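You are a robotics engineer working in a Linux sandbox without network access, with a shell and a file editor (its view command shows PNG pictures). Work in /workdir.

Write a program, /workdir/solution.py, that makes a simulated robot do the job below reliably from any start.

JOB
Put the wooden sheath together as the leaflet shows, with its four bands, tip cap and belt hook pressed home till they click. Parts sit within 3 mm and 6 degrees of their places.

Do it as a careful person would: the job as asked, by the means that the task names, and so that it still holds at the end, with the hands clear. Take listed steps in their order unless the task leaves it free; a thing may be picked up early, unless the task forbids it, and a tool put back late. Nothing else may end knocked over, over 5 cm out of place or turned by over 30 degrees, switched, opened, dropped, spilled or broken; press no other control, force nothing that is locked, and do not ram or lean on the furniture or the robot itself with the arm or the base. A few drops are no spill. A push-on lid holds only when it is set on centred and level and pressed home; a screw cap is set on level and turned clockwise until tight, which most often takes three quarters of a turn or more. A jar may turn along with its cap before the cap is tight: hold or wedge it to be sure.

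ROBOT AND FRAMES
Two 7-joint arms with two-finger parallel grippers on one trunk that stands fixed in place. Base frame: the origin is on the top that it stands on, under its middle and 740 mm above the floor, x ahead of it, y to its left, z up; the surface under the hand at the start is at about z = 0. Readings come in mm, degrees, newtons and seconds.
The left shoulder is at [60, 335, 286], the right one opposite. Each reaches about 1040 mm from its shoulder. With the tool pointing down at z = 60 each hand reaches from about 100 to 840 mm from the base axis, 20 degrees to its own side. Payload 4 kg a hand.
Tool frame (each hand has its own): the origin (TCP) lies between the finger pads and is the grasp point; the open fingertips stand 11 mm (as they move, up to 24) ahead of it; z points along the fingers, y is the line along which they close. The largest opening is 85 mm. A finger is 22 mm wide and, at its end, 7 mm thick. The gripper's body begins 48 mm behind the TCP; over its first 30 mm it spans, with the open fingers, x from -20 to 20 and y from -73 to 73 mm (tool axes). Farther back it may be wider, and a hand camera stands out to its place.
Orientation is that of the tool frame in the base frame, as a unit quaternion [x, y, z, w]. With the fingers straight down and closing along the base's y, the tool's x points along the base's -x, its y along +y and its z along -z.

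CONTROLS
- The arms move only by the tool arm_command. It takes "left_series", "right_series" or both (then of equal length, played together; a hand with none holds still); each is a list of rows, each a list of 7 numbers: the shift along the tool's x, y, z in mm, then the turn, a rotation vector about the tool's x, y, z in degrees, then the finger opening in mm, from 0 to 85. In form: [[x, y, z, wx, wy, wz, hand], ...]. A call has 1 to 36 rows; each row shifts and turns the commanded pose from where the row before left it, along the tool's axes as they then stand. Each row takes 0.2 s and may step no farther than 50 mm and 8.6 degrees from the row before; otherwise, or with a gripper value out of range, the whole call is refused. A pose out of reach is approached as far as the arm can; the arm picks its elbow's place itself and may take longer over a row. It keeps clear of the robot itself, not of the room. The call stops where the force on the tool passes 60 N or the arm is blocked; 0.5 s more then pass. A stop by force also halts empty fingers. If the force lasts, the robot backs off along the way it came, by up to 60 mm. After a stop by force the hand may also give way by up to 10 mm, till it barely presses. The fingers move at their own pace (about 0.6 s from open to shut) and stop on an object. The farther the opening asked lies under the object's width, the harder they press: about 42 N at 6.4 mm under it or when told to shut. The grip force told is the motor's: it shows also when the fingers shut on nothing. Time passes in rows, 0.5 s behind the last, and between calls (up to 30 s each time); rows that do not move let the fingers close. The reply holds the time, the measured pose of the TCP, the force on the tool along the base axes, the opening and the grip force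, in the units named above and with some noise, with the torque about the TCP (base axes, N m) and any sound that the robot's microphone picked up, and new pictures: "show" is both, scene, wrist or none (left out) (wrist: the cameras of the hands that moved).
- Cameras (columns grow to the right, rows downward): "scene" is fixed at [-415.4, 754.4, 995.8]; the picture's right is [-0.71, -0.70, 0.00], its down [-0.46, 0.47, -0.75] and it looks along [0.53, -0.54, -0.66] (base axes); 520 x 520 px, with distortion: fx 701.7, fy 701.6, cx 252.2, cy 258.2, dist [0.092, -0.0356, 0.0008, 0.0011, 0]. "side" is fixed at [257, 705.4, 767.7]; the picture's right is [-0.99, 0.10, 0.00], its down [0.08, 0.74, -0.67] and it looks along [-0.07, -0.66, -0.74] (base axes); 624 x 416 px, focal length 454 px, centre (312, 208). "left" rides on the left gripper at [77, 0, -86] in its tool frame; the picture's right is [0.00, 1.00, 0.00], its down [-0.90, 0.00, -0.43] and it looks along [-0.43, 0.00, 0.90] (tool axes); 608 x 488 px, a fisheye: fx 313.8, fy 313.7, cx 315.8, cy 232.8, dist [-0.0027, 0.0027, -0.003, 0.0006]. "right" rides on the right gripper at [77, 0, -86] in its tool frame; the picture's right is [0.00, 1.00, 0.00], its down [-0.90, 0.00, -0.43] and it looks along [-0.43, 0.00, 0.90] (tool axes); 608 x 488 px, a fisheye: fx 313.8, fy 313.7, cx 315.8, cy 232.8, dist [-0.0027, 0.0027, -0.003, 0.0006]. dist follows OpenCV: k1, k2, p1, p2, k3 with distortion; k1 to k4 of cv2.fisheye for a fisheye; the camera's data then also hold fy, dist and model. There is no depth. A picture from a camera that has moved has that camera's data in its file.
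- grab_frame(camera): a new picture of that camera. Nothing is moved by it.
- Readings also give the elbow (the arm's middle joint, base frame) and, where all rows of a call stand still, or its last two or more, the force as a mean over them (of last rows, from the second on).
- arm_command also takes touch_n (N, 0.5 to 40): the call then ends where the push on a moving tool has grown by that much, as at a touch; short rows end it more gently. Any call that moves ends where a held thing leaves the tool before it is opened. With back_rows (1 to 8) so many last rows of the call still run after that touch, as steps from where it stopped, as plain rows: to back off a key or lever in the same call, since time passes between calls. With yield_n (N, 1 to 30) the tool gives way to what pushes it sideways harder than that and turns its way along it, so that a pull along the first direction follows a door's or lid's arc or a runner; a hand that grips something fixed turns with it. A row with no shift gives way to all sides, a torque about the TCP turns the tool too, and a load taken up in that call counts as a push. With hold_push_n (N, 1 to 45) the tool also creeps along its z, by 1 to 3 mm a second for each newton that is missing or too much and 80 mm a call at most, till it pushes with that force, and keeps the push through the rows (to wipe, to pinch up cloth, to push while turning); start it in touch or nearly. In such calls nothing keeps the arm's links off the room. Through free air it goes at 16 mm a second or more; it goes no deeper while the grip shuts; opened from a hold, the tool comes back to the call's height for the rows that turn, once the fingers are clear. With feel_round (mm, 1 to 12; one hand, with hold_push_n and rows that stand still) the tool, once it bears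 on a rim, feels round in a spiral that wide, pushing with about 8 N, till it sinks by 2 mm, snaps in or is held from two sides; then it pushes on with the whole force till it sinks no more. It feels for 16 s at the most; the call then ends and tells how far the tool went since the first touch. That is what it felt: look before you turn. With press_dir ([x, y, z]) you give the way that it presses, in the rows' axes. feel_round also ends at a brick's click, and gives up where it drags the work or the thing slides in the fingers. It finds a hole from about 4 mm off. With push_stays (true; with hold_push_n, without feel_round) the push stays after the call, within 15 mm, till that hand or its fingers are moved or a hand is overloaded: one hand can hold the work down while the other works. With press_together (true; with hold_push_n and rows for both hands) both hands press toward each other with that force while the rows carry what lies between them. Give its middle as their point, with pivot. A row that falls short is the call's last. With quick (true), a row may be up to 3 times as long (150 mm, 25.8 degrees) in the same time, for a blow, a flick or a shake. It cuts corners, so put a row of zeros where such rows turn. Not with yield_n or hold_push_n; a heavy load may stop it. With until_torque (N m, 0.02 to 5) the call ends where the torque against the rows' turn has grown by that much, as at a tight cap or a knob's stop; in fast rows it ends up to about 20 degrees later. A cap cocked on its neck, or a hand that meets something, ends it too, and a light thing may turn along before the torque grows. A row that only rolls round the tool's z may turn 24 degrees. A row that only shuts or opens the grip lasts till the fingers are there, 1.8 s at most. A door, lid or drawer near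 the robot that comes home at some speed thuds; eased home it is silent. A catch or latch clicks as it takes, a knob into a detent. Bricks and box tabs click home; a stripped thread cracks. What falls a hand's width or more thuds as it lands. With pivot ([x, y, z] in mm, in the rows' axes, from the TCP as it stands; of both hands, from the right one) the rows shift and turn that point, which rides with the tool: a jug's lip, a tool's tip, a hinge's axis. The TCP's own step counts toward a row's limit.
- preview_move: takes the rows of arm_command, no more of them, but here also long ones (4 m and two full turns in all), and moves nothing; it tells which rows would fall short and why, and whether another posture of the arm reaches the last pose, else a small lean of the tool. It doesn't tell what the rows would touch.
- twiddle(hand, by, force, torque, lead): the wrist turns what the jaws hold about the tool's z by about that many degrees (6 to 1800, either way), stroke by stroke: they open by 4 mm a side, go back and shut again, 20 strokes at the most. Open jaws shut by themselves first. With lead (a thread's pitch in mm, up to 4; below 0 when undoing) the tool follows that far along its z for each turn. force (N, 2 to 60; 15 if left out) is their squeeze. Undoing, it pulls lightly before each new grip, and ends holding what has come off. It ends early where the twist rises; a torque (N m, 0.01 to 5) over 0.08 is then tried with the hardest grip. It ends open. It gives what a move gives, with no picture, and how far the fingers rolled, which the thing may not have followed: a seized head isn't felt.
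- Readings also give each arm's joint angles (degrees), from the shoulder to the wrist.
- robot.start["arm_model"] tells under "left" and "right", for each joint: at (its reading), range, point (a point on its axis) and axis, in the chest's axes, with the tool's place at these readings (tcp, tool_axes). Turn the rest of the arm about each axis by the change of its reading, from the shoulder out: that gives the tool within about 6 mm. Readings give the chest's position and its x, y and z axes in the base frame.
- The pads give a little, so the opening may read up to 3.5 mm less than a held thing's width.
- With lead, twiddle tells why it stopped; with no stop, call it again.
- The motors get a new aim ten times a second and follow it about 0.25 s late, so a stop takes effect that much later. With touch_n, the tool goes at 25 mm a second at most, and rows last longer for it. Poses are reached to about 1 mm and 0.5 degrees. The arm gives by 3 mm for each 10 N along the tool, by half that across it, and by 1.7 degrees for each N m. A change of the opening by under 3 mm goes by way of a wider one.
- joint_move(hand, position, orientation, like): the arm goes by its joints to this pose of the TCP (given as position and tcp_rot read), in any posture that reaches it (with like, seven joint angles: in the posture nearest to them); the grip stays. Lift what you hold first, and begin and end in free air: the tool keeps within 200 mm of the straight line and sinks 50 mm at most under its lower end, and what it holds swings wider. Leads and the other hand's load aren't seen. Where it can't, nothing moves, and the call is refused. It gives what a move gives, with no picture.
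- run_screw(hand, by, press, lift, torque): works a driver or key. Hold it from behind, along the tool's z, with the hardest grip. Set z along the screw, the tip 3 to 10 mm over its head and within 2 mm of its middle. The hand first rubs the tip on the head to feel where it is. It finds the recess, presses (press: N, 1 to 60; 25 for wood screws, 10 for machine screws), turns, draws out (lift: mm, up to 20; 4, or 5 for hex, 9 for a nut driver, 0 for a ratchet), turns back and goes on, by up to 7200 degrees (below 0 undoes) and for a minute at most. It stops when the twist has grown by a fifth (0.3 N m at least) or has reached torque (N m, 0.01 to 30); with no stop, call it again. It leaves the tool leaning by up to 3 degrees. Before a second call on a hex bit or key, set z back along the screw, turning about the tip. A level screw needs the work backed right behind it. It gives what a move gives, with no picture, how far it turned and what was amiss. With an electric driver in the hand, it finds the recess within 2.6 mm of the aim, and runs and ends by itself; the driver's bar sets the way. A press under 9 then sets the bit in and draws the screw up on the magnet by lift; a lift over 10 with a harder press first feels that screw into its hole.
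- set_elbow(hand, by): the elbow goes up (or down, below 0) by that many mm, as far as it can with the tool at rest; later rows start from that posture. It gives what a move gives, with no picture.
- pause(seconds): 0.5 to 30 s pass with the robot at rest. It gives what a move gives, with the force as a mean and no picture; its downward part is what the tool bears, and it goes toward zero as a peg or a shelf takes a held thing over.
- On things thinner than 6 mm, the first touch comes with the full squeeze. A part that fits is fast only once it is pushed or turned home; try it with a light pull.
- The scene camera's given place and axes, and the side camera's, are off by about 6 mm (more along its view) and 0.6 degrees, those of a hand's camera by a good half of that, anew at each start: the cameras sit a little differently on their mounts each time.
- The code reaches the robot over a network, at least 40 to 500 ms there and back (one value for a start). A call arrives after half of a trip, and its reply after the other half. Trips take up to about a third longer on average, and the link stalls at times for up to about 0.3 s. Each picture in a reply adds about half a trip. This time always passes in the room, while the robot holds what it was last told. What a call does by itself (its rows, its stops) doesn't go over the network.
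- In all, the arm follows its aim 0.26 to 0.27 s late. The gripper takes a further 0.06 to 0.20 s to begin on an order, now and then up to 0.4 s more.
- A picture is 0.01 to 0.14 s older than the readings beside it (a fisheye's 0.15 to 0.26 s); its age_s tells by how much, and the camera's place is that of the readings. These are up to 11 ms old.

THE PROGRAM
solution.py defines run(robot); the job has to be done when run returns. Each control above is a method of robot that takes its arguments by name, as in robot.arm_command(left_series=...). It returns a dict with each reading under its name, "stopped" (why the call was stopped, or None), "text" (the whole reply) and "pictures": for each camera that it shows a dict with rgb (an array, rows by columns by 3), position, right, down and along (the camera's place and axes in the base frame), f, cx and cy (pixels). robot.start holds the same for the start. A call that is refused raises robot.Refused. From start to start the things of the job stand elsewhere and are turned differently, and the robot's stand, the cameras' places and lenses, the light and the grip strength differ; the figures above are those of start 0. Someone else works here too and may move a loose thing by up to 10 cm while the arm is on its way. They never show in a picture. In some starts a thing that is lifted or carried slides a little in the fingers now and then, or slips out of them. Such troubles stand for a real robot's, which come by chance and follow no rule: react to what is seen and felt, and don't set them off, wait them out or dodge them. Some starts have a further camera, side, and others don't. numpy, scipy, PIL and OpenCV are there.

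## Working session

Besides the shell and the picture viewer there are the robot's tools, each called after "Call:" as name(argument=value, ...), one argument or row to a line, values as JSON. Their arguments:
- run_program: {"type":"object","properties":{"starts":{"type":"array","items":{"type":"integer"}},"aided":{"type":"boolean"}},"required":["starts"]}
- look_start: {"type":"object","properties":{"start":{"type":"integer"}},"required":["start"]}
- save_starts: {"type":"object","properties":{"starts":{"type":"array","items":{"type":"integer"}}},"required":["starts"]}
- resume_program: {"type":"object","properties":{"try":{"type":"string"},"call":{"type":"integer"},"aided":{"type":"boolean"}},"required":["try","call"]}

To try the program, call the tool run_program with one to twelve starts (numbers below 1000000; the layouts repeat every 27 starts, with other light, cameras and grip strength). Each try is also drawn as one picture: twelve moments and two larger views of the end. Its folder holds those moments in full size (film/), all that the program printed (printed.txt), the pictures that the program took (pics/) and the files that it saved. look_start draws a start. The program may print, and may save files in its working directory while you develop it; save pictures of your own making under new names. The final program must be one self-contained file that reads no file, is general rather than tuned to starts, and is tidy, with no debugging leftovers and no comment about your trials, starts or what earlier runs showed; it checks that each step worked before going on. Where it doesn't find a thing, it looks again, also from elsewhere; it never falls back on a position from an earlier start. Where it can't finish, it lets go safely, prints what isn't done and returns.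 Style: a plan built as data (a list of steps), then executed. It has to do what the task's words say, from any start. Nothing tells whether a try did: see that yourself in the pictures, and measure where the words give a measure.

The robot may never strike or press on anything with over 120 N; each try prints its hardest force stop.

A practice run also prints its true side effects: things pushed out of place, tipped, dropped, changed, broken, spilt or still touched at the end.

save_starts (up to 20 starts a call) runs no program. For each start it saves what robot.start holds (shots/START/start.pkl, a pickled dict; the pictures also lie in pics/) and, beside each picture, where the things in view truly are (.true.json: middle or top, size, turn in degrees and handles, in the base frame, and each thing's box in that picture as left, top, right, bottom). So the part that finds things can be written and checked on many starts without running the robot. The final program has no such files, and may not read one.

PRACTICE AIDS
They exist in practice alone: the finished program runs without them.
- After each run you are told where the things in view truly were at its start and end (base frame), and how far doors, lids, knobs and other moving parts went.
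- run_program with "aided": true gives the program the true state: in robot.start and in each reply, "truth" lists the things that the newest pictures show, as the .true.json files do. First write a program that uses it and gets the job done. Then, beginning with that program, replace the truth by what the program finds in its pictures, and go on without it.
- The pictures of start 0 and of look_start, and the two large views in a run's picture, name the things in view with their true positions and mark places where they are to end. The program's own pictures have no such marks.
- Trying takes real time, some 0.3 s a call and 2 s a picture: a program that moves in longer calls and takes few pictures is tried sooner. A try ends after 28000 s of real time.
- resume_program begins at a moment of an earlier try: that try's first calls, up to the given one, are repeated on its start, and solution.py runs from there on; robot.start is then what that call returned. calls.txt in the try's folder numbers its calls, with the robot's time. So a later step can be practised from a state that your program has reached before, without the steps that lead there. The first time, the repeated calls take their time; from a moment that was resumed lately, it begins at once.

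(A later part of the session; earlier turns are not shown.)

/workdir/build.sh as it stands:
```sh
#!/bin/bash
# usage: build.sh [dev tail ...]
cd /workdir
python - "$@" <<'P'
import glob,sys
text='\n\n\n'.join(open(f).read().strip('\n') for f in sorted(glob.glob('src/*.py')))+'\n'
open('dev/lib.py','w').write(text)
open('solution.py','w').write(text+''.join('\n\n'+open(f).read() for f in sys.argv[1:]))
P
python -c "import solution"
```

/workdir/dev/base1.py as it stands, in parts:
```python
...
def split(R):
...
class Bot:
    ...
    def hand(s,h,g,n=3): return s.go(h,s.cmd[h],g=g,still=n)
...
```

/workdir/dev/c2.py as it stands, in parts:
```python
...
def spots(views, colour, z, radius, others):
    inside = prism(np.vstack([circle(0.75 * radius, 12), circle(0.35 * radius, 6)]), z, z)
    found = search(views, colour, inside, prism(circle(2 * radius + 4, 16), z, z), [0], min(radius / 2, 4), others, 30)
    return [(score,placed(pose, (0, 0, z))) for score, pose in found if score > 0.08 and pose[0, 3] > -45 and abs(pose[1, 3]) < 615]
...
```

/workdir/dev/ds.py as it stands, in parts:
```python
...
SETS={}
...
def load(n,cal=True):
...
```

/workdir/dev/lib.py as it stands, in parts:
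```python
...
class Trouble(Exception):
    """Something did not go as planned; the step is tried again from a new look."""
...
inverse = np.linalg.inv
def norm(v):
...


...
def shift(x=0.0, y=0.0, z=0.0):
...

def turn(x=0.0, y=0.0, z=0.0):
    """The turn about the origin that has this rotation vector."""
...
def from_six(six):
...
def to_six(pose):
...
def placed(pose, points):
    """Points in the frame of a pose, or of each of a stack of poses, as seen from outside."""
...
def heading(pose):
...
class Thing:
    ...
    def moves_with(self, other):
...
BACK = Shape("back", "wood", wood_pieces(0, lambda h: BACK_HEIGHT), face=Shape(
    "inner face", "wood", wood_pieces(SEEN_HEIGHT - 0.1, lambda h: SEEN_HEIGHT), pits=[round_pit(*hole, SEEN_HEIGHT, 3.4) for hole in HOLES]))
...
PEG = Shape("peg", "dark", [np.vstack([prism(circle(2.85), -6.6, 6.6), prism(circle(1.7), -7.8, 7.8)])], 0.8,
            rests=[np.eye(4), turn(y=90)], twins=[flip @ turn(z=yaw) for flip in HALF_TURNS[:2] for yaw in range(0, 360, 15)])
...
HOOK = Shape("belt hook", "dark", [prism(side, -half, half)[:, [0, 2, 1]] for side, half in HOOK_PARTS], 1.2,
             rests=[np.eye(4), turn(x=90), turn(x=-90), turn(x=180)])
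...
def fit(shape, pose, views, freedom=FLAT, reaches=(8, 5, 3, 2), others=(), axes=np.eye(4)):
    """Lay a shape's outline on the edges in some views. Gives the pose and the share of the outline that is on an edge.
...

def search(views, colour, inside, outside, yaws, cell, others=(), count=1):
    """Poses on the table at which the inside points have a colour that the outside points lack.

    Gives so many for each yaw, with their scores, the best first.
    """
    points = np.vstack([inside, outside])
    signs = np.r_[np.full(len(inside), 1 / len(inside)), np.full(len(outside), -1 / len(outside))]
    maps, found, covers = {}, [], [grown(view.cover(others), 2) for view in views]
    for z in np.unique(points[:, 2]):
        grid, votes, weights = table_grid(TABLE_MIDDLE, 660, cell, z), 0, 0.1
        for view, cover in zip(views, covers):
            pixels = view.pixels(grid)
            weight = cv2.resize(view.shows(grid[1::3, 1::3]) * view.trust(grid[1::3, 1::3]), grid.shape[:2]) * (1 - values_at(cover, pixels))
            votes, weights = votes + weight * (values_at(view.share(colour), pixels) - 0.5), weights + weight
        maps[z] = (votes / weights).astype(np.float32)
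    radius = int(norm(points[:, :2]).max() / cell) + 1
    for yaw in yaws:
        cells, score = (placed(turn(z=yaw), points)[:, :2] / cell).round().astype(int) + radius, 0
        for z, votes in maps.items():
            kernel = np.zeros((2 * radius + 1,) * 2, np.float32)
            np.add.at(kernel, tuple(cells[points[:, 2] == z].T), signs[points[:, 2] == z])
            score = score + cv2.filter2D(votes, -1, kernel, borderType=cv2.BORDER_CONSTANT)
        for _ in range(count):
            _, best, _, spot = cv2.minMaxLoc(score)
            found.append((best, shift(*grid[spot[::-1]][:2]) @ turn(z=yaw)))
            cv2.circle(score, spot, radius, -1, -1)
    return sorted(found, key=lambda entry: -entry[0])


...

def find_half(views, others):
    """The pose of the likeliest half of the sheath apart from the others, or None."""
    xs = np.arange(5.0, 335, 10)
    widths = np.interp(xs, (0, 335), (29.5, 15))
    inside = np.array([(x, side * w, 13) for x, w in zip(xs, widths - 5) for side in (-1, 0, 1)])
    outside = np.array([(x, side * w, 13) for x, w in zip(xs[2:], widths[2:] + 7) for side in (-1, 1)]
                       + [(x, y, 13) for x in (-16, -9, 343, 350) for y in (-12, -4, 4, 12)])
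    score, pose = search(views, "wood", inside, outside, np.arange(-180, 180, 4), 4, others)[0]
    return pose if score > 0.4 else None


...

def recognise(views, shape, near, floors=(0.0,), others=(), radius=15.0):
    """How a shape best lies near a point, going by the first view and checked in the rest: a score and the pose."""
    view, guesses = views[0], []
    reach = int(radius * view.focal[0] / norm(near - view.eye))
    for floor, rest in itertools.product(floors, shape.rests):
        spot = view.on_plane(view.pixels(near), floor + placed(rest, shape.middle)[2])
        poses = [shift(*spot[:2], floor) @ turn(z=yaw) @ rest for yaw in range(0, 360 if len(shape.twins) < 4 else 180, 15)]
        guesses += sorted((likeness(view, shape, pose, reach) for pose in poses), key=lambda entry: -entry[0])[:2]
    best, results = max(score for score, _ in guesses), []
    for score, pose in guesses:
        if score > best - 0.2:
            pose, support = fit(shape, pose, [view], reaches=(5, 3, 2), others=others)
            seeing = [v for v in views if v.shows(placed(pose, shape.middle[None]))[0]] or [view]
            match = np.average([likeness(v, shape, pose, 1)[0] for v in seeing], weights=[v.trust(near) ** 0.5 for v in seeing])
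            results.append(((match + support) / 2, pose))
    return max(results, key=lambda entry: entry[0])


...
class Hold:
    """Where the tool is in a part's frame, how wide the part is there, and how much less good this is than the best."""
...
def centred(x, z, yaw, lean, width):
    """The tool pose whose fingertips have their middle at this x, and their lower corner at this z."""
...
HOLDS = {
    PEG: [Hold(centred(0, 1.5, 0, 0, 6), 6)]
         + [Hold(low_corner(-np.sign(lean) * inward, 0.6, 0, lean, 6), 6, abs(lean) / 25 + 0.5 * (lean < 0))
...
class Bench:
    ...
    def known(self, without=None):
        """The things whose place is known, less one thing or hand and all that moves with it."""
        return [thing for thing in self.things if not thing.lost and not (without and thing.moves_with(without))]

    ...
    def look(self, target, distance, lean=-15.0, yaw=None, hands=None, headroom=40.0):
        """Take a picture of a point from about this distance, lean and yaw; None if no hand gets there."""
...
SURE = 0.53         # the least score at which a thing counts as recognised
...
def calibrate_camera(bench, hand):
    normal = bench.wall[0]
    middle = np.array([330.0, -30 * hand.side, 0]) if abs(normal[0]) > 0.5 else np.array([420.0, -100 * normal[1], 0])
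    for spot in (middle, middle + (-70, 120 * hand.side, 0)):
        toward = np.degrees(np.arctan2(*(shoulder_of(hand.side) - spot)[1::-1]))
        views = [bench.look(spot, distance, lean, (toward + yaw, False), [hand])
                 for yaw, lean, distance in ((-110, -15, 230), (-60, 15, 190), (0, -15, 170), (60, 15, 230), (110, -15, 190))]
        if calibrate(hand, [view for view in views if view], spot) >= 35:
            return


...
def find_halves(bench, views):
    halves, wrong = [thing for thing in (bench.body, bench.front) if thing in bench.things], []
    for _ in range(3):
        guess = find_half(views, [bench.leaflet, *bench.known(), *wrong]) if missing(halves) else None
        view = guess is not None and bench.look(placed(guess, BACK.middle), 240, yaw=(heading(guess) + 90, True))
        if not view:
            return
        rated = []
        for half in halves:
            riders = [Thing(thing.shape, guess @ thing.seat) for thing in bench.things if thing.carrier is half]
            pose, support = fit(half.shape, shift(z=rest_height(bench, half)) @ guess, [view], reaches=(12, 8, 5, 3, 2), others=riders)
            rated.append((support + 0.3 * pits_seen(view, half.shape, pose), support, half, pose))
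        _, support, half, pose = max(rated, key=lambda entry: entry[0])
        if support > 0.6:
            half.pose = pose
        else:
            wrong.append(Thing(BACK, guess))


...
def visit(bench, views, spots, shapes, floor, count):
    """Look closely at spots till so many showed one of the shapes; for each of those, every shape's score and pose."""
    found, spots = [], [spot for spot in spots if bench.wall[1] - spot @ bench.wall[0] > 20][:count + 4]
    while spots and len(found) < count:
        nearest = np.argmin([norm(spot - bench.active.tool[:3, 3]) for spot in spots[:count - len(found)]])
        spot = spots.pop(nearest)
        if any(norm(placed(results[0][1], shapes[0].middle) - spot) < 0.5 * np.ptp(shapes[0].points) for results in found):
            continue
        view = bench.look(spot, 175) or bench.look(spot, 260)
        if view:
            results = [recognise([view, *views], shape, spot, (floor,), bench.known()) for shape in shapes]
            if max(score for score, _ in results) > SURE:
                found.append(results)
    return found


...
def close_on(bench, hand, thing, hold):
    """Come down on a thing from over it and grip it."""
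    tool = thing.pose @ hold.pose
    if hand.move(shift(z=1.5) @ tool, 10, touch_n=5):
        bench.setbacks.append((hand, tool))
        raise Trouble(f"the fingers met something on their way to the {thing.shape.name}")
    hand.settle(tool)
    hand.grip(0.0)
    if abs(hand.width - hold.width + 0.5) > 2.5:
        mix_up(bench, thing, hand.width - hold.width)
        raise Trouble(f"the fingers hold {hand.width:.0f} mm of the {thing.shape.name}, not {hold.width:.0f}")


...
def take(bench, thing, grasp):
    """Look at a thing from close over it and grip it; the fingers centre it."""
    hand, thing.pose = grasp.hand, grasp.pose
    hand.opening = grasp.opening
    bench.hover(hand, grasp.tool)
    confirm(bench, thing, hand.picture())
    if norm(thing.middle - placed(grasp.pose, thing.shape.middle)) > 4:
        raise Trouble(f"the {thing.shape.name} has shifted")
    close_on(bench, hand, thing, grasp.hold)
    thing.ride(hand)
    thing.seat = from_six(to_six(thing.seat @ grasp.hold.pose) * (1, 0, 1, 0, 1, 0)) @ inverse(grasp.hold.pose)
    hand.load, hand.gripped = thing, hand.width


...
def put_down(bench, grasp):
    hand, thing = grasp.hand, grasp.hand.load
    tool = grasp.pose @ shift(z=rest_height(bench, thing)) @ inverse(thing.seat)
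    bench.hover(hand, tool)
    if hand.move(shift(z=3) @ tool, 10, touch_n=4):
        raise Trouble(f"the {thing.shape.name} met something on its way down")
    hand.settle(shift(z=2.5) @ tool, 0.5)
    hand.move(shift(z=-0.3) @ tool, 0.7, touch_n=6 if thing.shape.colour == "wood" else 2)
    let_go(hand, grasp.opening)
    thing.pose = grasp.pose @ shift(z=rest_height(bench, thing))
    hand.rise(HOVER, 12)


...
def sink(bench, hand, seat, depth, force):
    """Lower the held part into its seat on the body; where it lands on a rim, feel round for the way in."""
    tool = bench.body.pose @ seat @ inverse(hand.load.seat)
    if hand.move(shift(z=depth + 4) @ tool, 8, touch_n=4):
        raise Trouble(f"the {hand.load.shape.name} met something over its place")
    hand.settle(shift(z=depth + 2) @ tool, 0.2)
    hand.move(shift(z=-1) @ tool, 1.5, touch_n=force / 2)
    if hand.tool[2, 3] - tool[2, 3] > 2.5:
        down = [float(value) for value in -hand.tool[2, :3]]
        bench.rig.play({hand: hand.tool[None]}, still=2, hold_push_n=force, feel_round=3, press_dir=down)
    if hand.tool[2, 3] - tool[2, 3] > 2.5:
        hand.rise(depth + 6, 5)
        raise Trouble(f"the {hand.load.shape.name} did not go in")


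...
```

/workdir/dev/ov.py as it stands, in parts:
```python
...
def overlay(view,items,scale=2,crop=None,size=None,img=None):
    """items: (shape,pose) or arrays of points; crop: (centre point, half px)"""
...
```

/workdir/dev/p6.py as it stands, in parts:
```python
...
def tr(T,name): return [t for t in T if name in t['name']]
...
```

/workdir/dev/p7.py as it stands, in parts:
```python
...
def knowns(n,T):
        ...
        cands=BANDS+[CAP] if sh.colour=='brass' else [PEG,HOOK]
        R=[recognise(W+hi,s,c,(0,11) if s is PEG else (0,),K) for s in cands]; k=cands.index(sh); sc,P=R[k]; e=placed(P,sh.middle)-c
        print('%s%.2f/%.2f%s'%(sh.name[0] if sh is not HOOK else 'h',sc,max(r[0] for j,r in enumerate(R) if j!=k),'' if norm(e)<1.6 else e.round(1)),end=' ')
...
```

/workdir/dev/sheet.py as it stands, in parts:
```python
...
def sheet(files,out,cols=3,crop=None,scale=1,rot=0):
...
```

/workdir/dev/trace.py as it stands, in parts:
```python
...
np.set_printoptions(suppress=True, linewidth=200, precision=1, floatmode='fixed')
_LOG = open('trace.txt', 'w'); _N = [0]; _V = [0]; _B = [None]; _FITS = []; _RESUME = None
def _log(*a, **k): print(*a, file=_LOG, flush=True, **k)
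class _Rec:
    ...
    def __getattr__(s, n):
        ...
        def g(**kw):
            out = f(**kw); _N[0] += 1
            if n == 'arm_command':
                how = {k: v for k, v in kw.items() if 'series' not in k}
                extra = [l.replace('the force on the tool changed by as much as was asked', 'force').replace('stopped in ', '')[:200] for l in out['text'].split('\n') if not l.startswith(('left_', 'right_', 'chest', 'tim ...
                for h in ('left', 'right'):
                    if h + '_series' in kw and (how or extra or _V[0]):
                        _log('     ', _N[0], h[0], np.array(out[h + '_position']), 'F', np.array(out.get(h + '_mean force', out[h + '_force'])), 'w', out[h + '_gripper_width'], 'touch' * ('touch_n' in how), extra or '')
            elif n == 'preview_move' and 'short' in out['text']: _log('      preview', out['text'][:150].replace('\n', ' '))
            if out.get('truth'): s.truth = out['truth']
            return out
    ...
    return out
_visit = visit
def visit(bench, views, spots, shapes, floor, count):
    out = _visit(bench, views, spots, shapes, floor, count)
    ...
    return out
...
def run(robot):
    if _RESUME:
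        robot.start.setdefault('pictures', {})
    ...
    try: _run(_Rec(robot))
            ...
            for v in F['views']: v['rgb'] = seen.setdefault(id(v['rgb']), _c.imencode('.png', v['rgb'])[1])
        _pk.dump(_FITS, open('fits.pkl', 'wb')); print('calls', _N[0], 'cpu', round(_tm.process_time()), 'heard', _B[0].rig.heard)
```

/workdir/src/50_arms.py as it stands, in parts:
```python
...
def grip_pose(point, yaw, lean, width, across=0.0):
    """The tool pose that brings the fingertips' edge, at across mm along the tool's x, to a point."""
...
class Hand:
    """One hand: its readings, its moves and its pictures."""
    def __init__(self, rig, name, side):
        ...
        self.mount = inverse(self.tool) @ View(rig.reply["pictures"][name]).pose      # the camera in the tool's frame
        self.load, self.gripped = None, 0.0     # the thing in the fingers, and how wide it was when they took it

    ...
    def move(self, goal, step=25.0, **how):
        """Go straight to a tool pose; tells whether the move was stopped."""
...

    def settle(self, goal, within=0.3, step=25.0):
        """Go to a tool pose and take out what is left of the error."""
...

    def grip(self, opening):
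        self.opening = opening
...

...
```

```bash
cd /workdir && cat > dev/c3.py <<'E'
from p7 import *
M2=pickle.load(open('dev/mounts2.pkl','rb')); ims=[]
for n in SETS:
    V,T,S,H=load(n); hi=[v for v in V if v.tag=='high']; K=knowns(n,T)
    for h in H: H[h].mount=M2[n][h]
    t=tr(T,'hook')[0]; c=np.array(t['centre'],float); top=[v for v in V if v.tag==t['name']][:1]; side=[v for v in V if v.tag=='hook side']
    o=f"{n} T{t['yaw']:.0f},{t['tilt']} "
    for W in (top+hi, side+top+hi):
        sc,P=recognise(W,HOOK,c,(0,),K); e=placed(P,HOOK.middle)-c
        m=shift(*placed(P,HOOK.middle)); Q=m@turn(z=180)@inverse(m)@P
        Q,su=fit(HOOK,Q,W[:1],others=K); P2,s2=fit(HOOK,P,side+top,others=K)
        o+=f'| {sc:.2f} yaw {heading(P):.0f} up {P[2,2]:.0f} e {norm(e):.1f} sup {fit(HOOK,P,W[:1],others=K)[1]:.2f} flip {su:.2f} both {s2:.2f}'
    print(o,flush=True)
    if side: ims.append(overlay(side[0],[(HOOK,P)],2,(c,70)))
sheet(ims,'pics/a.png',6)
E
python dev/c3.py
```

```text
0 T112,0 | 0.65 yaw -68 up 1 e 1.1 sup 0.66 flip 0.65 both 0.51| 0.78 yaw 111 up 1 e 1.3 sup 0.96 flip 0.48 both 0.72
1 T-134,0 | 0.84 yaw -134 up 1 e 1.1 sup 0.92 flip 0.71 both 0.83| 0.84 yaw -135 up 1 e 1.3 sup 0.88 flip 0.48 both 0.83
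8 T16,0 | 0.65 yaw 17 up 1 e 1.2 sup 0.62 flip 0.62 both 0.71| 0.77 yaw 16 up 1 e 1.1 sup 0.84 flip 0.49 both 0.71
10 T-160,90 | 0.25 yaw 27 up 1 e 16.2 sup 0.37 flip 0.25 both 0.25| 0.25 yaw 43 up -0 e 18.2 sup 0.26 flip 0.19 both 0.26
11 T-68,0 | 0.66 yaw -68 up 1 e 1.1 sup 0.65 flip 0.65 both 0.77| 0.79 yaw -68 up 1 e 1.1 sup 0.89 flip 0.47 both 0.77
12 T87,0 | 0.83 yaw 87 up 1 e 1.2 sup 0.90 flip 0.93 both 0.75| 0.81 yaw 87 up 1 e 1.4 sup 0.83 flip 0.44 both 0.75
13 T101,0 | 0.63 yaw 101 up 1 e 1.0 sup 0.60 flip 0.60 both 0.71| 0.74 yaw 102 up 1 e 1.1 sup 0.83 flip 0.42 both 0.71
3 T-153,0 | 0.82 yaw -153 up 1 e 1.3 sup 0.90 flip 0.89 both 0.86| 0.85 yaw -153 up 1 e 1.4 sup 0.93 flip 0.47 both 0.86
4 T-19,0 | 0.83 yaw -19 up 1 e 1.1 sup 0.82 flip 0.70 both 0.75| 0.78 yaw -18 up 1 e 1.0 sup 0.75 flip 0.29 both 0.75
5 T150,0 | 0.65 yaw 150 up 1 e 1.1 sup 0.68 flip 0.70 both 0.70| 0.72 yaw 149 up 1 e 1.3 sup 0.83 flip 0.43 both 0.70
7 T37,0 | 0.70 yaw -143 up 1 e 1.2 sup 0.82 flip 0.82 both 0.59| 0.79 yaw 37 up 1 e 1.5 sup 0.92 flip 0.46 both 0.72
14 T131,0 | 0.83 yaw 131 up 1 e 1.3 sup 0.90 flip 0.63 both 0.87| 0.81 yaw 131 up 1 e 1.2 sup 0.88 flip 0.62 both 0.87
15 T-149,0 | 0.78 yaw -149 up 1 e 1.1 sup 0.84 flip 0.85 both 0.86| 0.81 yaw -149 up 1 e 1.2 sup 0.91 flip 0.47 both 0.86
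18 T149,0 | 0.73 yaw 149 up 1 e 1.1 sup 0.75 flip 0.77 both 0.71| 0.72 yaw 150 up 1 e 1.2 sup 0.73 flip 0.43 both 0.71
6 T53,0 | 0.81 yaw 53 up 1 e 1.1 sup 0.84 flip 0.84 both 0.83| 0.85 yaw 53 up 1 e 1.3 sup 0.91 flip 0.50 both 0.83
9 T2,0 | 0.82 yaw 2 up 1 e 1.2 sup 0.81 flip 0.80 both 0.60| 0.83 yaw 3 up 1 e 1.3 sup 0.86 flip 0.48 both 0.60
```

View /workdir/pics/a.png

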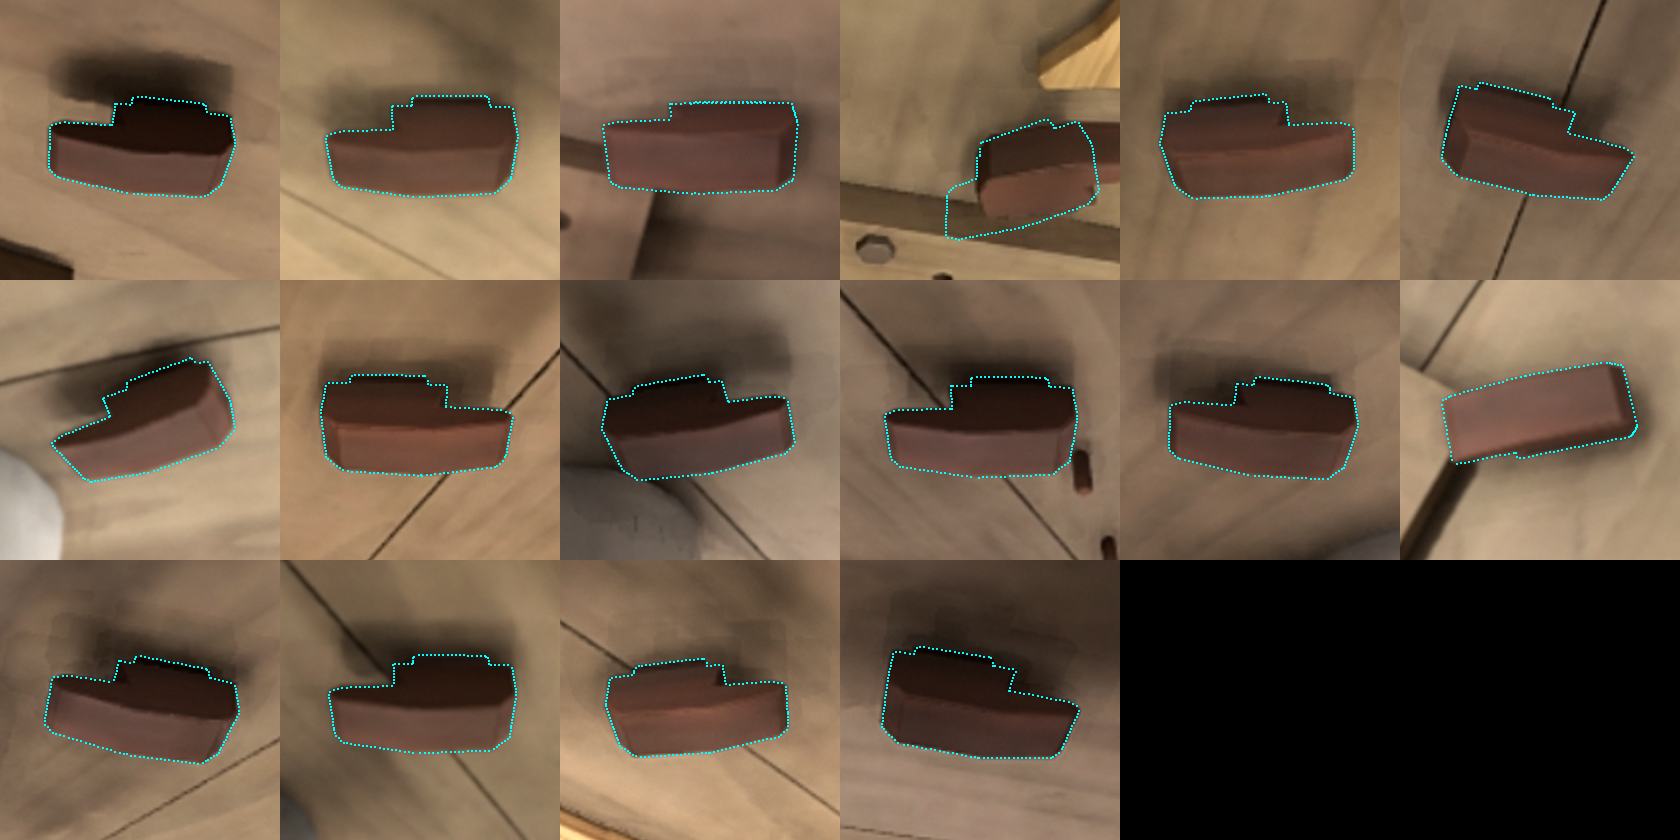

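```bash
cd /workdir && python - <<'E'
import sys; sys.path.insert(0,'dev')
from p7 import *
V,T,S,H=load(10); K=knowns(10,T); hi=[v for v in V if v.tag=='high']; ims=[]
print(tr(T,'hook'))
c=np.array(tr(T,'hook')[-1]['centre'],float)
for v in V:
    if 'hook' in v.tag:
        sc,P=recognise([v]+hi,HOOK,c,(0,),K); print(v.tag,sc,placed(P,HOOK.middle),P[:3,:3].round(1).tolist()); ims.append(overlay(v,[(HOOK,P)],2,(c,100)))
sheet(ims,'pics/b.png',4)
E
```

```text
[{'name': 'belt hook', 'centre': [263.0, 307.0, 9.0], 'size': [51.0, 18.0, 27.0], 'yaw': -160.0, 'tilt': 90, 'foot_top_z': [0.0, 18.0]}, {'name': 'belt hook', 'centre': [235.0, 315.0, 9.0], 'size': [51.0, 18.0, 27.0], 'yaw': -153.0, 'tilt': 90, 'foot_top_z': [0.0, 18.0]}]
belt hook 0.42807268027354445 [235.58 314.44   8.8 ] [[-0.9, 0.0, 0.4], [-0.4, -0.0, -0.9], [0.0, -1.0, 0.0]]
hook side 0.5105664368544851 [235.32 314.83   8.8 ] [[-0.9, -0.0, 0.4], [-0.4, -0.0, -0.9], [0.0, -1.0, 0.0]]
```

```bash
cd /workdir && python - <<'E'
import re
def sub(f, a, b, n=1):
    s = open(f'src/{f}.py').read(); assert s.count(a) >= 1, (f, a); open(f'src/{f}.py', 'w').write(s.replace(a, b) if n == 0 else s.replace(a, b, n))
# search: what unseen places count as
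sub('40_finding', 'def search(views, colour, inside, outside, yaws, cell, others=(), count=1):', 'def search(views, colour, inside, outside, yaws, cell, others=(), count=1, unseen=0.5):')
sub('40_finding', '    Gives so many for each yaw, with their scores, the best first.', '    Gives so many for each yaw, with their scores, the best first. What no view shows has the share unseen of the colour.')
sub('40_finding', 'pixels) - 0.5), weights + weight', 'pixels) - unseen), weights + weight')
sub('40_finding', 'min(radius / 2, 4), others, 30)', 'min(radius / 2, 4), others, 30, 0.0)')
sub('40_finding', 'def find_half(views, others):\n    """The pose of the likeliest half of the sheath apart from the others, or None."""', 'def find_half(views, others, z):\n    """The pose of the likeliest half of the sheath, about z high, apart from the others; or None."""')
sub('40_finding', '(x, side * w, 13)', '(x, side * w, z)', 0)
sub('40_finding', '(x, y, 13) for x in', '(x, y, z) for x in')
sub('65_survey', '*bench.known(), *wrong]) if', '*bench.known(), *wrong], 13 if bench.body.shape is BACK else 22) if')
# calibration with a wider baseline
sub('65_survey', '''        views = [bench.look(spot, distance, lean, (toward + yaw, False), [hand])
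                 for yaw, lean, distance in ((-110, -15, 230), (-60, 15, 190), (0, -15, 170), (60, 15, 230), (110, -15, 190))]
''', '''        stances = [(-110, -15, 230, (0, 70)), (-60, 15, 190, (-60, 0)), (0, -15, 190, (0, -90)),
                   (0, -15, 190, (0, 90)), (60, 15, 230, (60, 0)), (110, -15, 190, (0, -70))]
        views = [bench.look(spot + placed(turn(z=toward), (*aside, 0)), distance, lean, (toward + yaw, False), [hand])
                 for yaw, lean, distance, aside in stances]
''')
sub('65_survey', '''            results = [recognise([view, *views], shape, spot, (floor,), bench.known()) for shape in shapes]
''', '''            results = [recognise([view, *views], shape, spot, floor, bench.known()) for shape in shapes]
            if shapes == [HOOK] and results[0][0] > SURE - 0.15:
                results = [from_the_side(bench, view, *results[0])]
''')
sub('65_survey', '''def visit(''', '''def from_the_side(bench, view, score, pose):
    """Which way the hook points shows only from its side."""
    middle = placed(pose, HOOK.middle)
    side = bench.look(middle, 175, 30, (heading(pose) + 90, True))
    return recognise([side, view], HOOK, middle, 0.0, bench.known()) if side else (score, pose)


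def visit(''')
sub('65_survey', '[:count + 4]', '[:count + 6]')
sub('40_finding', 'def recognise(views, shape, near, floors=(0.0,), others=(), radius=15.0):', 'def recognise(views, shape, near, floor, others, radius=15.0):')
sub('40_finding', 'for floor, rest in itertools.product(floors, shape.rests):', 'for rest in shape.rests:')
# settling
s = open('src/50_arms.py').read(); a = s.index('    def settle('); b = s.index('    def grip(')
open('src/50_arms.py', 'w').write(s[:a] + '''    def settle(self, goal, within=0.4, step=25.0):
        """Go to a tool pose and take out what is left of the error; the arm's joints stick a little, so it may take some goes."""
        aim = goal
        for attempt in range(8):
            if self.move(aim, step, still=1):
                raise Trouble(f"the {self.name} hand was stopped")
            error = to_six(inverse(self.tool) @ goal)
            if norm(error[:3] * (1, 1, 0.6)) < within + 0.07 * attempt and norm(error[3:]) < 0.6:
                return
            aim = self.tool @ from_six(0.7 * error)
        if norm(error[:3]) > 2.5:
            raise Trouble(f"the {self.name} hand fell short of its aim")

''' + s[b:])
sub('55_holds', 'PEG: [Hold(centred(0, 1.5, 0, 0, 6), 6)]', 'PEG: [Hold(grip_pose((0, 0, 1.5), 0, 0, 6, 6.5), 6)]')
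sub('60_bench', '''        return [thing for thing in self.things if not thing.lost and not (without and thing.moves_with(without))]''',
 '''        gone = [without or self] + [thing for thing in self.things if thing.lost]
        return [thing for thing in self.things if not any(map(thing.moves_with, gone))]''')
sub('70_handling', '    hand.settle(tool)\n', '    hand.settle(tool, 0.7)\n')
sub('70_handling', "hand.load, hand.gripped = thing, hand.width", "hand.load, hand.gripped, hand.grasp = thing, hand.width, grasp")
sub('70_handling', "hand.settle(shift(z=2.5) @ tool, 0.5)", "hand.settle(shift(z=2.5) @ tool, 1.0)")
sub('50_arms', "        self.load, self.gripped = None, 0.0     # the thing in the fingers, and how wide it was when they took it",
 "        self.load = None                        # the thing in the fingers\n        self.grasp, self.gripped = None, 0.0    # how they took it, and how wide it was then")
sub('75_joining', "@ tool, 0.2)", "@ tool, 0.35)")
E
python - <<'E'
s=open('/workdir/dev/trace.py').read()
s=s.replace("'left joints', 'right joints'))]","'left joints', 'right joints')) and 'joints allow' not in l]")
s=s.replace("            if out.get('truth')","            if n == 'grab_frame': _PICS[id(out['pictures'][kw['camera']]['rgb'])] = _N[0]\n            if out.get('truth')")
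s=s.replace("_RESUME = None","_RESUME = None; _PICS = {}; _VIEWS = []")
s=s.replace("l.replace('the force on the tool changed by as much as was asked', 'force').replace('stopped in ', '')[:200]","l.replace('the force on the tool changed by as much as was asked', 'force').replace('stopped in ', '').split('; the commanded')[0][:200]")
a=s.index('_visit = visit'); b=s.index('_SH = ')
s=s[:a]+'''_recognise = recognise
def recognise(views, shape, near, floor, others, *a):
    out = _recognise(views, shape, near, floor, others, *a)
    if shape in (PEG, HOOK): _log(f'    recognise {shape.name} @{_N[0]}', near, f'{out[0]:.2f}', placed(out[1], shape.middle), f'yaw {heading(out[1]):.0f} up {out[1][2, 2]:.0f}')
    return out
_visit = visit
def visit(bench, views, spots, shapes, floor, count):
    out = _visit(bench, views, spots, shapes, floor, count)
    if len(shapes) > 1:
        for r in out: _log('    found', np.array([100 * s for s, _ in r]).round().astype(int), placed(r[0][1], shapes[0].middle))
    return out
_picture = Hand.picture
def _p(h):
    v = _picture(h); _VIEWS.append((_N[0], h.name, v.tool, v.opening, h.mount)); return v
Hand.picture = _p
_calibrate = calibrate
def calibrate(h, *a):
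    m = h.mount; g = _calibrate(h, *a); _log('    calibrate', h.name, len(a[0]), g, h.mount[:3, 3] - m[:3, 3], to_six(h.mount @ inverse(m))[3:] * 10); return g
'''+s[b:]
s=s.replace("_pk.dump(_FITS, open('fits.pkl', 'wb'));","_pk.dump(_FITS, open('fits.pkl', 'wb')); _pk.dump((_VIEWS, {h.name: h.mount for h in _B[0].hands}), open('views.pkl', 'wb'));")
open('/workdir/dev/trace.py','w').write(s)
E
./build.sh dev/trace.py && sed -i 's/,(0,11) if s is PEG else (0,),K/,0,K/' dev/p7.py
```

```text
(no output)
```

Call:
run_program(
  starts=[13,3],
  aided=true,
)

```text
start 13: the program ran to its end; ended at 607 s after 341 calls; force stops 0; side effects: none; picture: runs/029_start13/film.png
truly, at the start (base frame, mm): sheath back middle [243.0, 69.0, 6.0], turned -103.0 degrees; carved sheath front middle [338.0, 26.0, 9.0], turned -89.0 degrees; sheath peg middle [157.0, 25.0, 8.0], turned 86.0 degrees; sheath peg middle [325.0, 231.0, 8.0], turned -169.0 degrees; sheath peg middle [279.0, 284.0, 8.0], turned 173.0 degrees; sheath peg middle [157.0, 75.0, 8.0], turned -16.0 degrees; brass band middle [349.0, -255.0, 16.0], turned 133.0 degrees; brass band middle [180.0, -214.0, 15.0], turned -121.0 degrees; brass band middle [279.0, -301.0, 14.0], turned -90.0 degrees; brass band middle [300.0, -186.0, 13.0], turned -141.0 degrees; brass tip cap middle [254.0, -381.0, 12.0], turned 119.0 degrees; belt hook middle [102.0, 240.0, 14.0], turned 101.0 degrees; sheath leaflet middle [526.0, 19.0, 133.0], turned -91.0 degrees
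truly, at the end (base frame, mm): sheath back middle [259.0, 30.0, 7.0], turned -136.0 degrees; carved sheath front middle [259.0, 30.0, 22.0], turned -136.0 degrees; brass band middle [242.0, 22.0, 16.0], turned -135.0 degrees; brass band middle [180.0, -214.0, 15.0], turned -121.0 degrees; brass band middle [279.0, -301.0, 14.0], turned -90.0 degrees; brass band middle [300.0, -186.0, 13.0], turned -141.0 degrees; brass tip cap middle [254.0, -381.0, 12.0], turned 119.0 degrees; belt hook middle [102.0, 240.0, 14.0], turned 101.0 degrees; sheath leaflet middle [526.0, 19.0, 133.0], turned -91.0 degrees
press band 1 home: the sheath did not come up
calls 341 cpu 64 heard []

start 3: the program ran to its end; ended at 507 s after 315 calls; force stops 1, the hardest at 64 N; side effects: sh back is still touched; sh face is still touched; picture: runs/029_start3/film.png
truly, at the start (base frame, mm): sheath back middle [231.0, 85.0, 6.0], turned -106.0 degrees; carved sheath front middle [332.0, 62.0, 9.0], turned -92.0 degrees; sheath peg middle [357.0, 288.0, 8.0], turned -124.0 degrees; sheath peg middle [157.0, 240.0, 8.0], turned 22.0 degrees; sheath peg middle [223.0, 287.0, 8.0], turned 39.0 degrees; sheath peg middle [416.0, 189.0, 8.0], turned -178.0 degrees; brass band middle [349.0, -204.0, 16.0], turned 125.0 degrees; brass band middle [255.0, -166.0, 15.0], turned -81.0 degrees; brass band middle [149.0, -106.0, 14.0], turned -83.0 degrees; brass band middle [337.0, -137.0, 13.0], turned -133.0 degrees; brass tip cap middle [154.0, -315.0, 12.0], turned 98.0 degrees; belt hook middle [142.0, 98.0, 14.0], turned -153.0 degrees; sheath leaflet middle [561.0, 133.0, 133.0], turned -95.0 degrees
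truly, at the end (base frame, mm): sheath back middle [295.0, 30.0, 7.0], turned -145.0 degrees; carved sheath front middle [296.0, 31.0, 21.0], turned -132.0 degrees; brass band middle [268.0, 7.0, 16.0], turned -140.0 degrees; brass band middle [255.0, -166.0, 15.0], turned -81.0 degrees; brass band middle [138.0, -122.0, 14.0], turned -87.0 degrees; brass band middle [337.0, -137.0, 13.0], turned -133.0 degrees; brass tip cap middle [154.0, -315.0, 12.0], turned 98.0 degrees; belt hook middle [142.0, 98.0, 14.0], turned -153.0 degrees; sheath leaflet middle [561.0, 133.0, 133.0], turned -95.0 degrees
press band 1 home: the left arm was stopped on its way
calls 315 cpu 60 heard []
```

```bash
cd /workdir && cut -c1-190 runs/029_start13/trace.txt
```

```text
== look the table over @0 t=0 cpu=2
    calibrate left 6 134 [ 5.4  2.0 -8.8] [1.5 2.6 2.1]
    calibrate right 6 119 [ 5.0  1.7 -3.5] [-3.0  1.3 -2.0]
    fit#0 survey leaflet support 0.75 d [-3.2 -6.7  0.0] [-0.0  0.0 -0.2] at [500.4  19.6 132.5] -90.74 T [526  19 133] -91 0
  take_stock @82 ['back', 'front', 'belt hook', 'peg', 'peg', 'peg', 'peg', 'band 1', 'band 2', 'band 3', 'band 4', 'tip cap', 'plate']
    fit#1 find_halves back support 0.91 d [-4.3  0.1  0.0] [-0.0  0.0 -0.2] at [242.9  68.7   5.5] -88.22 T [243  69   6] -103 90
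    fit#2 find_halves front support 0.81 d [-1.8  0.1  0.0] [-0.0 -0.0 -0.3] at [243.0  66.1   9.2] -88.27 T [243  69   6] -103 90
    fit#3 find_halves back support 0.74 d [-5.6  3.0  0.0] [-0.0  0.0 -1.4] at [337.8  30.1   5.5] -89.40 T [338  26   9] -89 0
    fit#4 find_halves front support 0.95 d [-2.0  2.9  0.0] [-0.0  0.0 -1.4] at [337.8  26.5   9.2] -89.42 T [338  26   9] -89 0
    fit#5 find_plate plate support 0.26 d [-0.1 -0.2  0.0] [-0.0 -0.0  0.0] at [272.4 339.8  11.0] 0.01 T [279 284   8] 173 0
    found [55 60 64 79 50] [ 291.8 -184.9   15.5]
    found [81 77 75 71 45] [ 349.2 -254.8   15.5]
    found [61 65 82 71 48] [ 284.2 -301.0   15.5]
    found [58 73 68 64 44] [ 177.8 -212.8   15.5]
    found [36 45 39 42 80] [ 250.4 -375.3   28.1]
    recognise belt hook @116 [102.0 248.0  15.0] 0.59 [101.7 239.6  13.0] yaw 101 up 1
    recognise belt hook @120 [101.7 239.6  13.0] 0.76 [101.3 239.7  13.0] yaw 102 up 1
    recognise peg @123 [280.0 285.0   7.0] 0.75 [279.0 283.9   7.8] yaw 99 up 1
    recognise peg @126 [325.5 232.5   7.0] 0.72 [324.9 231.5   7.8] yaw 153 up 1
    recognise peg @129 [157.5  75.0   7.0] 0.69 [157.3  74.8   7.8] yaw 2 up 1
    recognise peg @132 [157.5  26.0   7.0] 0.71 [156.6  24.6   7.8] yaw 61 up 1
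== put peg 1 in @132 t=244 cpu=44
  take @132 peg right lean -0 w6 open 22 cost 0.0 at [155.1  18.2  33.4] yaw -104
    fit#6 confirm peg support 0.99 d [ 0.2 -0.2 -0.0] [-0.0 -0.0  0.1] at [156.4  24.4   7.8] -103.62 T [157  25   8] 86 0
      136 r [154.0  17.6  35.3] F [ 0.3  0.3 -0.2] w 21.8 touch 
      settle x1 [ 0.0 -0.3 -0.6] [ 0.1 -0.1 -0.2]
    fit#7 look_in_hand peg support 0.68 d [-0.1  0.0  0.0] [ 0.0 -0.4 -0.0] at [252.9   1.3  57.7] -117.99 T [253   2  58] 72 1
    fit#8 confirm back support 0.89 d [ 0.3 -0.4  0.0] [-0.0 -0.0  0.2] at [242.6  68.3   5.5] -88.00 T [243  69   6] -103 90
  sink @143 
      144 r [249.0  -5.1  47.5] F [-1.1 -0.1 -1.4] w 5.9 touch 
      settle x2 [-0.1  0.2 -0.4] [-0.1 -0.2  0.0]
      147 r [249.3  -5.7  36.7] F [0.2 0.1 0.1] w 5.9 touch ['row 7 (right hand): force']
    fit#9 confirm back support 0.88 d [0.5 0.0 0.0] [-0.0 -0.0 -0.1] at [242.6  67.9   5.5] -88.14 T [243  69   6] -105 90
== put peg 2 in @150 t=272 cpu=45
  take @150 peg right lean 0 w6 open 22 cost 0.0 at [155.8  68.4  33.4] yaw -103
    fit#10 confirm peg support 0.99 d [ 0.6  0.0 -0.0] [-0.0 -0.0  3.8] at [157.2  74.1   7.8] -99.56 T [157  75   8] -16 0
      154 r [156.0  67.6  33.8] F [-0.4  0.1  0.4] w 21.9 touch 
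      settle x1 [ 0.1 -0.2  0.5] [ 0.0 -0.0 -0.1]
    fit#11 look_in_hand peg support 0.49 d [ 0.0 -0.0  0.0] [ 0.0 -0.3 -0.0] at [210.6 196.3  58.2] -103.07 T [210 196  58] -20 2
    fit#12 confirm back support 0.86 d [-0.9  0.5  0.0] [ 0.0  0.0 -0.1] at [243.0  68.8   5.5] -88.22 T [243  69   6] -105 90
  sink @161 
      162 r [209.7 191.0  48.7] F [ 0.3 -1.0 -0.1] w 6.2 touch 
      settle x4 [-0.1  0.4 -0.4] [-0.3  0.3  0.1]
      167 r [209.5 191.1  38.1] F [-0.2 -0.7  2.0] w 6.2 touch 
    fit#13 confirm back support 0.88 d [-0.3 -0.4  0.0] [-0.0  0.0 -0.0] at [242.6  69.1   5.5] -88.22 T [243  69   6] -101 90
== put peg 3 in @170 t=301 cpu=46
  take @170 peg right lean -0 w6 open 22 cost 1.5 at [278.3 277.4  33.4] yaw -96
    fit#14 confirm peg support 0.97 d [ 0.3  0.3 -0.0] [-0.0 -0.0  2.1] at [279.3 283.5   7.8] -94.12 T [279 284   8] 173 0
      174 r [278.9 277.0  33.7] F [-0.3  1.0  0.2] w 21.9 touch 
      settle x1 [-0.0  0.0  1.0] [0.1 0.1 0.2]
    fit#15 look_in_hand peg support 0.61 d [-0.1  0.0  0.0] [-0.0 -0.4 -0.0] at [251.6 199.2  56.4] -103.07 T [252 200  57] 163 1
    fit#16 confirm back support 0.79 d [ 0.0 -0.5  0.0] [-0.0  0.0 -0.1] at [242.1  69.0   5.5] -88.35 T [243  69   6] -101 90
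  sink @181 
      182 r [250.4 191.7  50.1] F [-0.4 -0.2 -0.1] w 5.9 touch 
      settle x4 [ 0.3  0.0 -0.4] [-0.1 -0.3 -0.1]
      187 r [250.1 192.4  44.4] F [-1.1 -0.3 -0.1] w 5.9 touch ['row 5 (right hand): force']
      188 r [251.6 190.6  35.1] F [ 0.1 -0.4  7.5] w 5.9  ['the right tool went since the first touch: [0.8, -2.1, -3.2]']
    fit#17 confirm back support 0.81 d [1.3 6.6 0.0] [-0.0  0.0  3.1] at [248.7  68.0   5.5] -85.24 T [249  67   5] -94 90
== put peg 4 in @191 t=347 cpu=47
  take @191 peg right lean 0 w6 open 22 cost 0.0 at [321.9 225.7  33.4] yaw -117
    fit#18 confirm peg support 0.78 d [ 0.4  0.1 -0.0] [-0.0 -0.0 -1.6] at [324.8 231.0   7.8] -118.65 T [325 231   8] -169 0
      195 r [322.3 225.0  34.1] F [-0.2 -0.6 -0.8] w 21.9 touch 
      settle x1 [-0.3  0.6  0.3] [ 0.0 -0.5 -0.0]
    fit#19 look_in_hand peg support 0.59 d [-0.0  0.0  0.0] [-0.0 -0.3 -0.0] at [232.5  -2.0  57.5] -130.10 T [233  -1  58] -178 0
    fit#20 confirm back support 0.91 d [ 1.8 -0.3  0.0] [-0.0 -0.0  0.2] at [248.6  66.2   5.5] -85.09 T [249  67   5] -94 90
  sink @202 
      203 r [228.8  -8.4  48.3] F [0.5 0.0 0.9] w 6.2 touch 
      settle x2 [ 0.1  0.1 -0.3] [-0.0 -0.3 -0.0]
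      206 r [228.5  -8.0  37.3] F [-0.1  0.3  1.7] w 6.2 touch 
    fit#21 confirm back support 0.89 d [-0.1  0.4  0.0] [-0.0 -0.0  0.1] at [249.0  66.3   5.5] -84.94 T [249  67   6] -99 90
== lay the front on the pegs @209 t=374 cpu=48
  take @209 front right lean -0 w49 open 65 cost 0.0 at [330.4  40.4  23.8] yaw -89
    fit#22 confirm front support 0.92 d [0.4 0.1 0.0] [-0.0  0.0 -0.0] at [337.9  26.1   9.2] -89.44 T [338  26   9] -89 0
      213 r [330.0  40.0  24.9] F [-0.2 -0.2  0.0] w 65.2 touch 
      settle x3 [ 0.0  0.3 -0.1] [-0.1 -0.2 -0.2]
    fit#23 look_in_hand front support 0.53 d [-0.3 -0.0 -0.1] [ 0.0  0.7 -0.1] at [184.7  59.3  66.3] -84.93 T [185  60  66] -85 1
    fit#24 confirm back support 0.82 d [-0.8  0.4  0.0] [ 0.0 -0.0 -0.4] at [249.3  67.1   5.5] -85.32 T [249  67   6] -99 90
  sink @223 
      224 r [239.8  81.3  47.8] F [ 0.0  0.0 -1.1] w 49.0 touch 
      settle x6 [ 0.3 -0.2  0.5] [0.1 0.1 0.1]
      231 r [240.9  81.2  34.6] F [0.0 0.0 0.5] w 49.0 touch ['row 9 (right hand): force']
    fit#25 confirm sheath support 0.84 d [-0.1  0.2  0.0] [-0.0  0.0 -0.4] at [249.5  67.3  14.7] -85.69 T [250  68  20] -86 0
== slide band 1 on @234 t=411 cpu=50
  take @234 sheath right lean -0 w53 open 69 cost 0.0 at [238.6 115.6  21.6] yaw -86
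    fit#26 confirm sheath support 0.80 d [-0.5 -0.2  0.0] [-0.0  0.0 -0.0] at [249.2  67.8  14.7] -85.69 T [250  68  20] -86 0
      238 r [237.8 115.7  22.4] F [-0.2 -0.2  0.9] w 69.5 touch 
      settle x3 [-0.4 -0.5  0.2] [ 0.4 -0.2 -0.0]
  put_down @244 right lean -0 w53 open 69 cost 0.0 at [308.2 106.1  21.6] yaw -120
      247 r [307.2 105.2  25.4] F [-0.6  0.8 -2.0] w 53.3 touch 
      settle x1 [ 0.5  0.1 -0.2] [-0.3 -0.1  0.0]
      249 r [307.4 106.4  22.0] F [-0.6  0.8 -1.6] w 53.3 touch 
  take @251 sheath right lean -0 w53 open 69 cost 0.0 at [308.2 106.1  21.6] yaw -120
    fit#27 confirm sheath support 0.74 d [-0.5 -0.8  0.0] [-0.0  0.0  0.2] at [289.6  60.8  14.7] -119.82 T [290  60  20] -120 0
      255 r [307.7 106.6  23.0] F [ 0.3 -0.2 -0.6] w 69.1 touch 
      settle x3 [-0.6  0.0 -0.4] [-0.1  0.1 -0.2]
  put_down @261 right lean -0 w53 open 69 cost 0.0 at [289.5  69.8  21.6] yaw -135
      264 r [289.2  69.3  23.8] F [ 0.1 -0.1 -2.5] w 53.3 touch 
      settle x1 [ 0.3 -0.2  0.7] [ 0.4  0.2 -0.1]
      266 r [288.9  69.5  21.5] F [-0.5  0.2  0.6] w 53.3 touch 
  take @268 band 1 right lean 25 w58 open 74 cost 0.0 at [ 356.6 -263.1   23.7] yaw 132
    fit#28 confirm band 1 support 0.72 d [-0.8  0.0  0.0] [ 0.0 -0.0 -1.0] at [ 348.7 -254.2   15.5] -49.23 T [ 349 -255   16] 133 90
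      273 r [ 354.8 -263.5   24.7] F [-0.8 -0.9 -0.1] w 74.8 touch 
      settle x1 [0.4 0.5 0.2] [-0.1 -0.2 -0.0]
  put_down @277 right lean 25 w58 open 74 cost 0.0 at [210.0 161.1  23.7] yaw -90
      281 r [210.6 162.1  28.0] F [0.3 0.4 1.1] w 57.4 touch 
      settle x1 [ 0.5 -0.5 -0.6] [-0.1 -0.2  0.0]
      283 r [210.0 161.6  23.8] F [0.4 0.0 0.6] w 57.4 touch 
  take @285 band 1 left lean 25 w58 open 74 cost 0.3 at [210.0 138.9  23.7] yaw 90
    fit#29 confirm band 1 support 0.71 d [-0.0  0.1  0.0] [ 0.0 -0.0  0.9] at [210.1 150.0  15.5] -89.11 T [210 150  16] -80 90
      293 l [209.8 139.5  25.6] F [-0.1  0.5 -0.2] w 74.4 touch 
      settle x1 [ 0.5 -0.2  0.2] [-0.1  0.0  0.2]
  take @300 sheath right lean 25 w53 open 69 cost 0.3 at [294.8  75.1  24.3] yaw -135
    fit#30 confirm sheath support 0.60 d [2.4 0.3 0.0] [-0.0  0.0  0.2] at [258.5  28.1  14.7] -134.79 T [260  29  20] -135 0
      305 r [293.3  73.4  25.9] F [-0.1 -0.6 -0.5] w 69.5 touch 
      settle x1 [ 0.2 -0.0  0.3] [ 0.3 -0.2  0.0]
      310 l [ 112.5 -110.0   63.3] F [ 0.7  0.4 -0.2] w 57.8 touch 
    fit#31 look_in_hand sheath support 0.50 d [-1.1 -0.0 -0.1] [0.0 0.3 0.0] at [258.3  27.9  60.0] -134.72 T [260  30  65] -135 0
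    fit#32 look_in_hand band 1 support 0.63 d [-0.4  0.0 -0.1] [-0.0 -0.4  0.0] at [ 120.6 -101.8   55.1] -134.70 T [ 121 -102   56] 135 90
      settle x4 [ 0.3 -0.3 -0.3] [-0.2  0.4  0.1]
  slide_along @316 [346.6   0.4   9.5] -> 336.5 9.9
      317 l [123.9 -98.3  63.1] F [-1.3 -1.0  0.2] w 57.8 touch 
  slide_along @317 [336.7   0.5   9.9] -> 326.5 14.5
      318 l [130.6 -89.9  68.1] F [ 0.1 -0.1  0.1] w 57.8 touch 
  slide_along @318 [326.1  -0.6  14.4] -> 180.0 14.5
      319 l [232.7  12.8  68.4] F [-0.1 -1.2 -1.9] w 57.8 touch 
  lay_down @319 
      320 l [232.2  12.5  26.8] F [ 0.1  0.2 -1.7] w 57.8 touch 
      320 r [292.8  72.5  28.1] F [ 0.4  0.0 -1.8] w 53.1 touch 
      321 l [232.4  12.3  23.8] F [-0.5  0.2 -0.6] w 57.8 touch 
      321 r [293.1  72.9  25.6] F [ 0.6 -0.2 -1.7] w 53.1 touch 
== press band 1 home @325 t=571 cpu=57
  take @325 sheath right lean -0 w53 open 69 cost 0.0 at [287.1  66.7  23.1] yaw -135
    fit#33 confirm sheath support 0.86 d [-2.6 -0.1  0.0] [-0.0  0.0 -0.1] at [259.5  28.7  16.2] -134.82 T [260  28  22] -135 0
      336 r [289.1  68.2  23.4] F [-0.5  0.0 -0.7] w 69.8 touch 
      settle x2 [ 0.1 -0.4 -0.2] [ 0.4 -0.1  0.1]
      341 r [288.7  68.6  68.2] F [0.0 0.4 0.0] w 0.3  ['row 5 (right hand): the held thing left the tool']
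  TROUBLE the sheath did not come up @341
```

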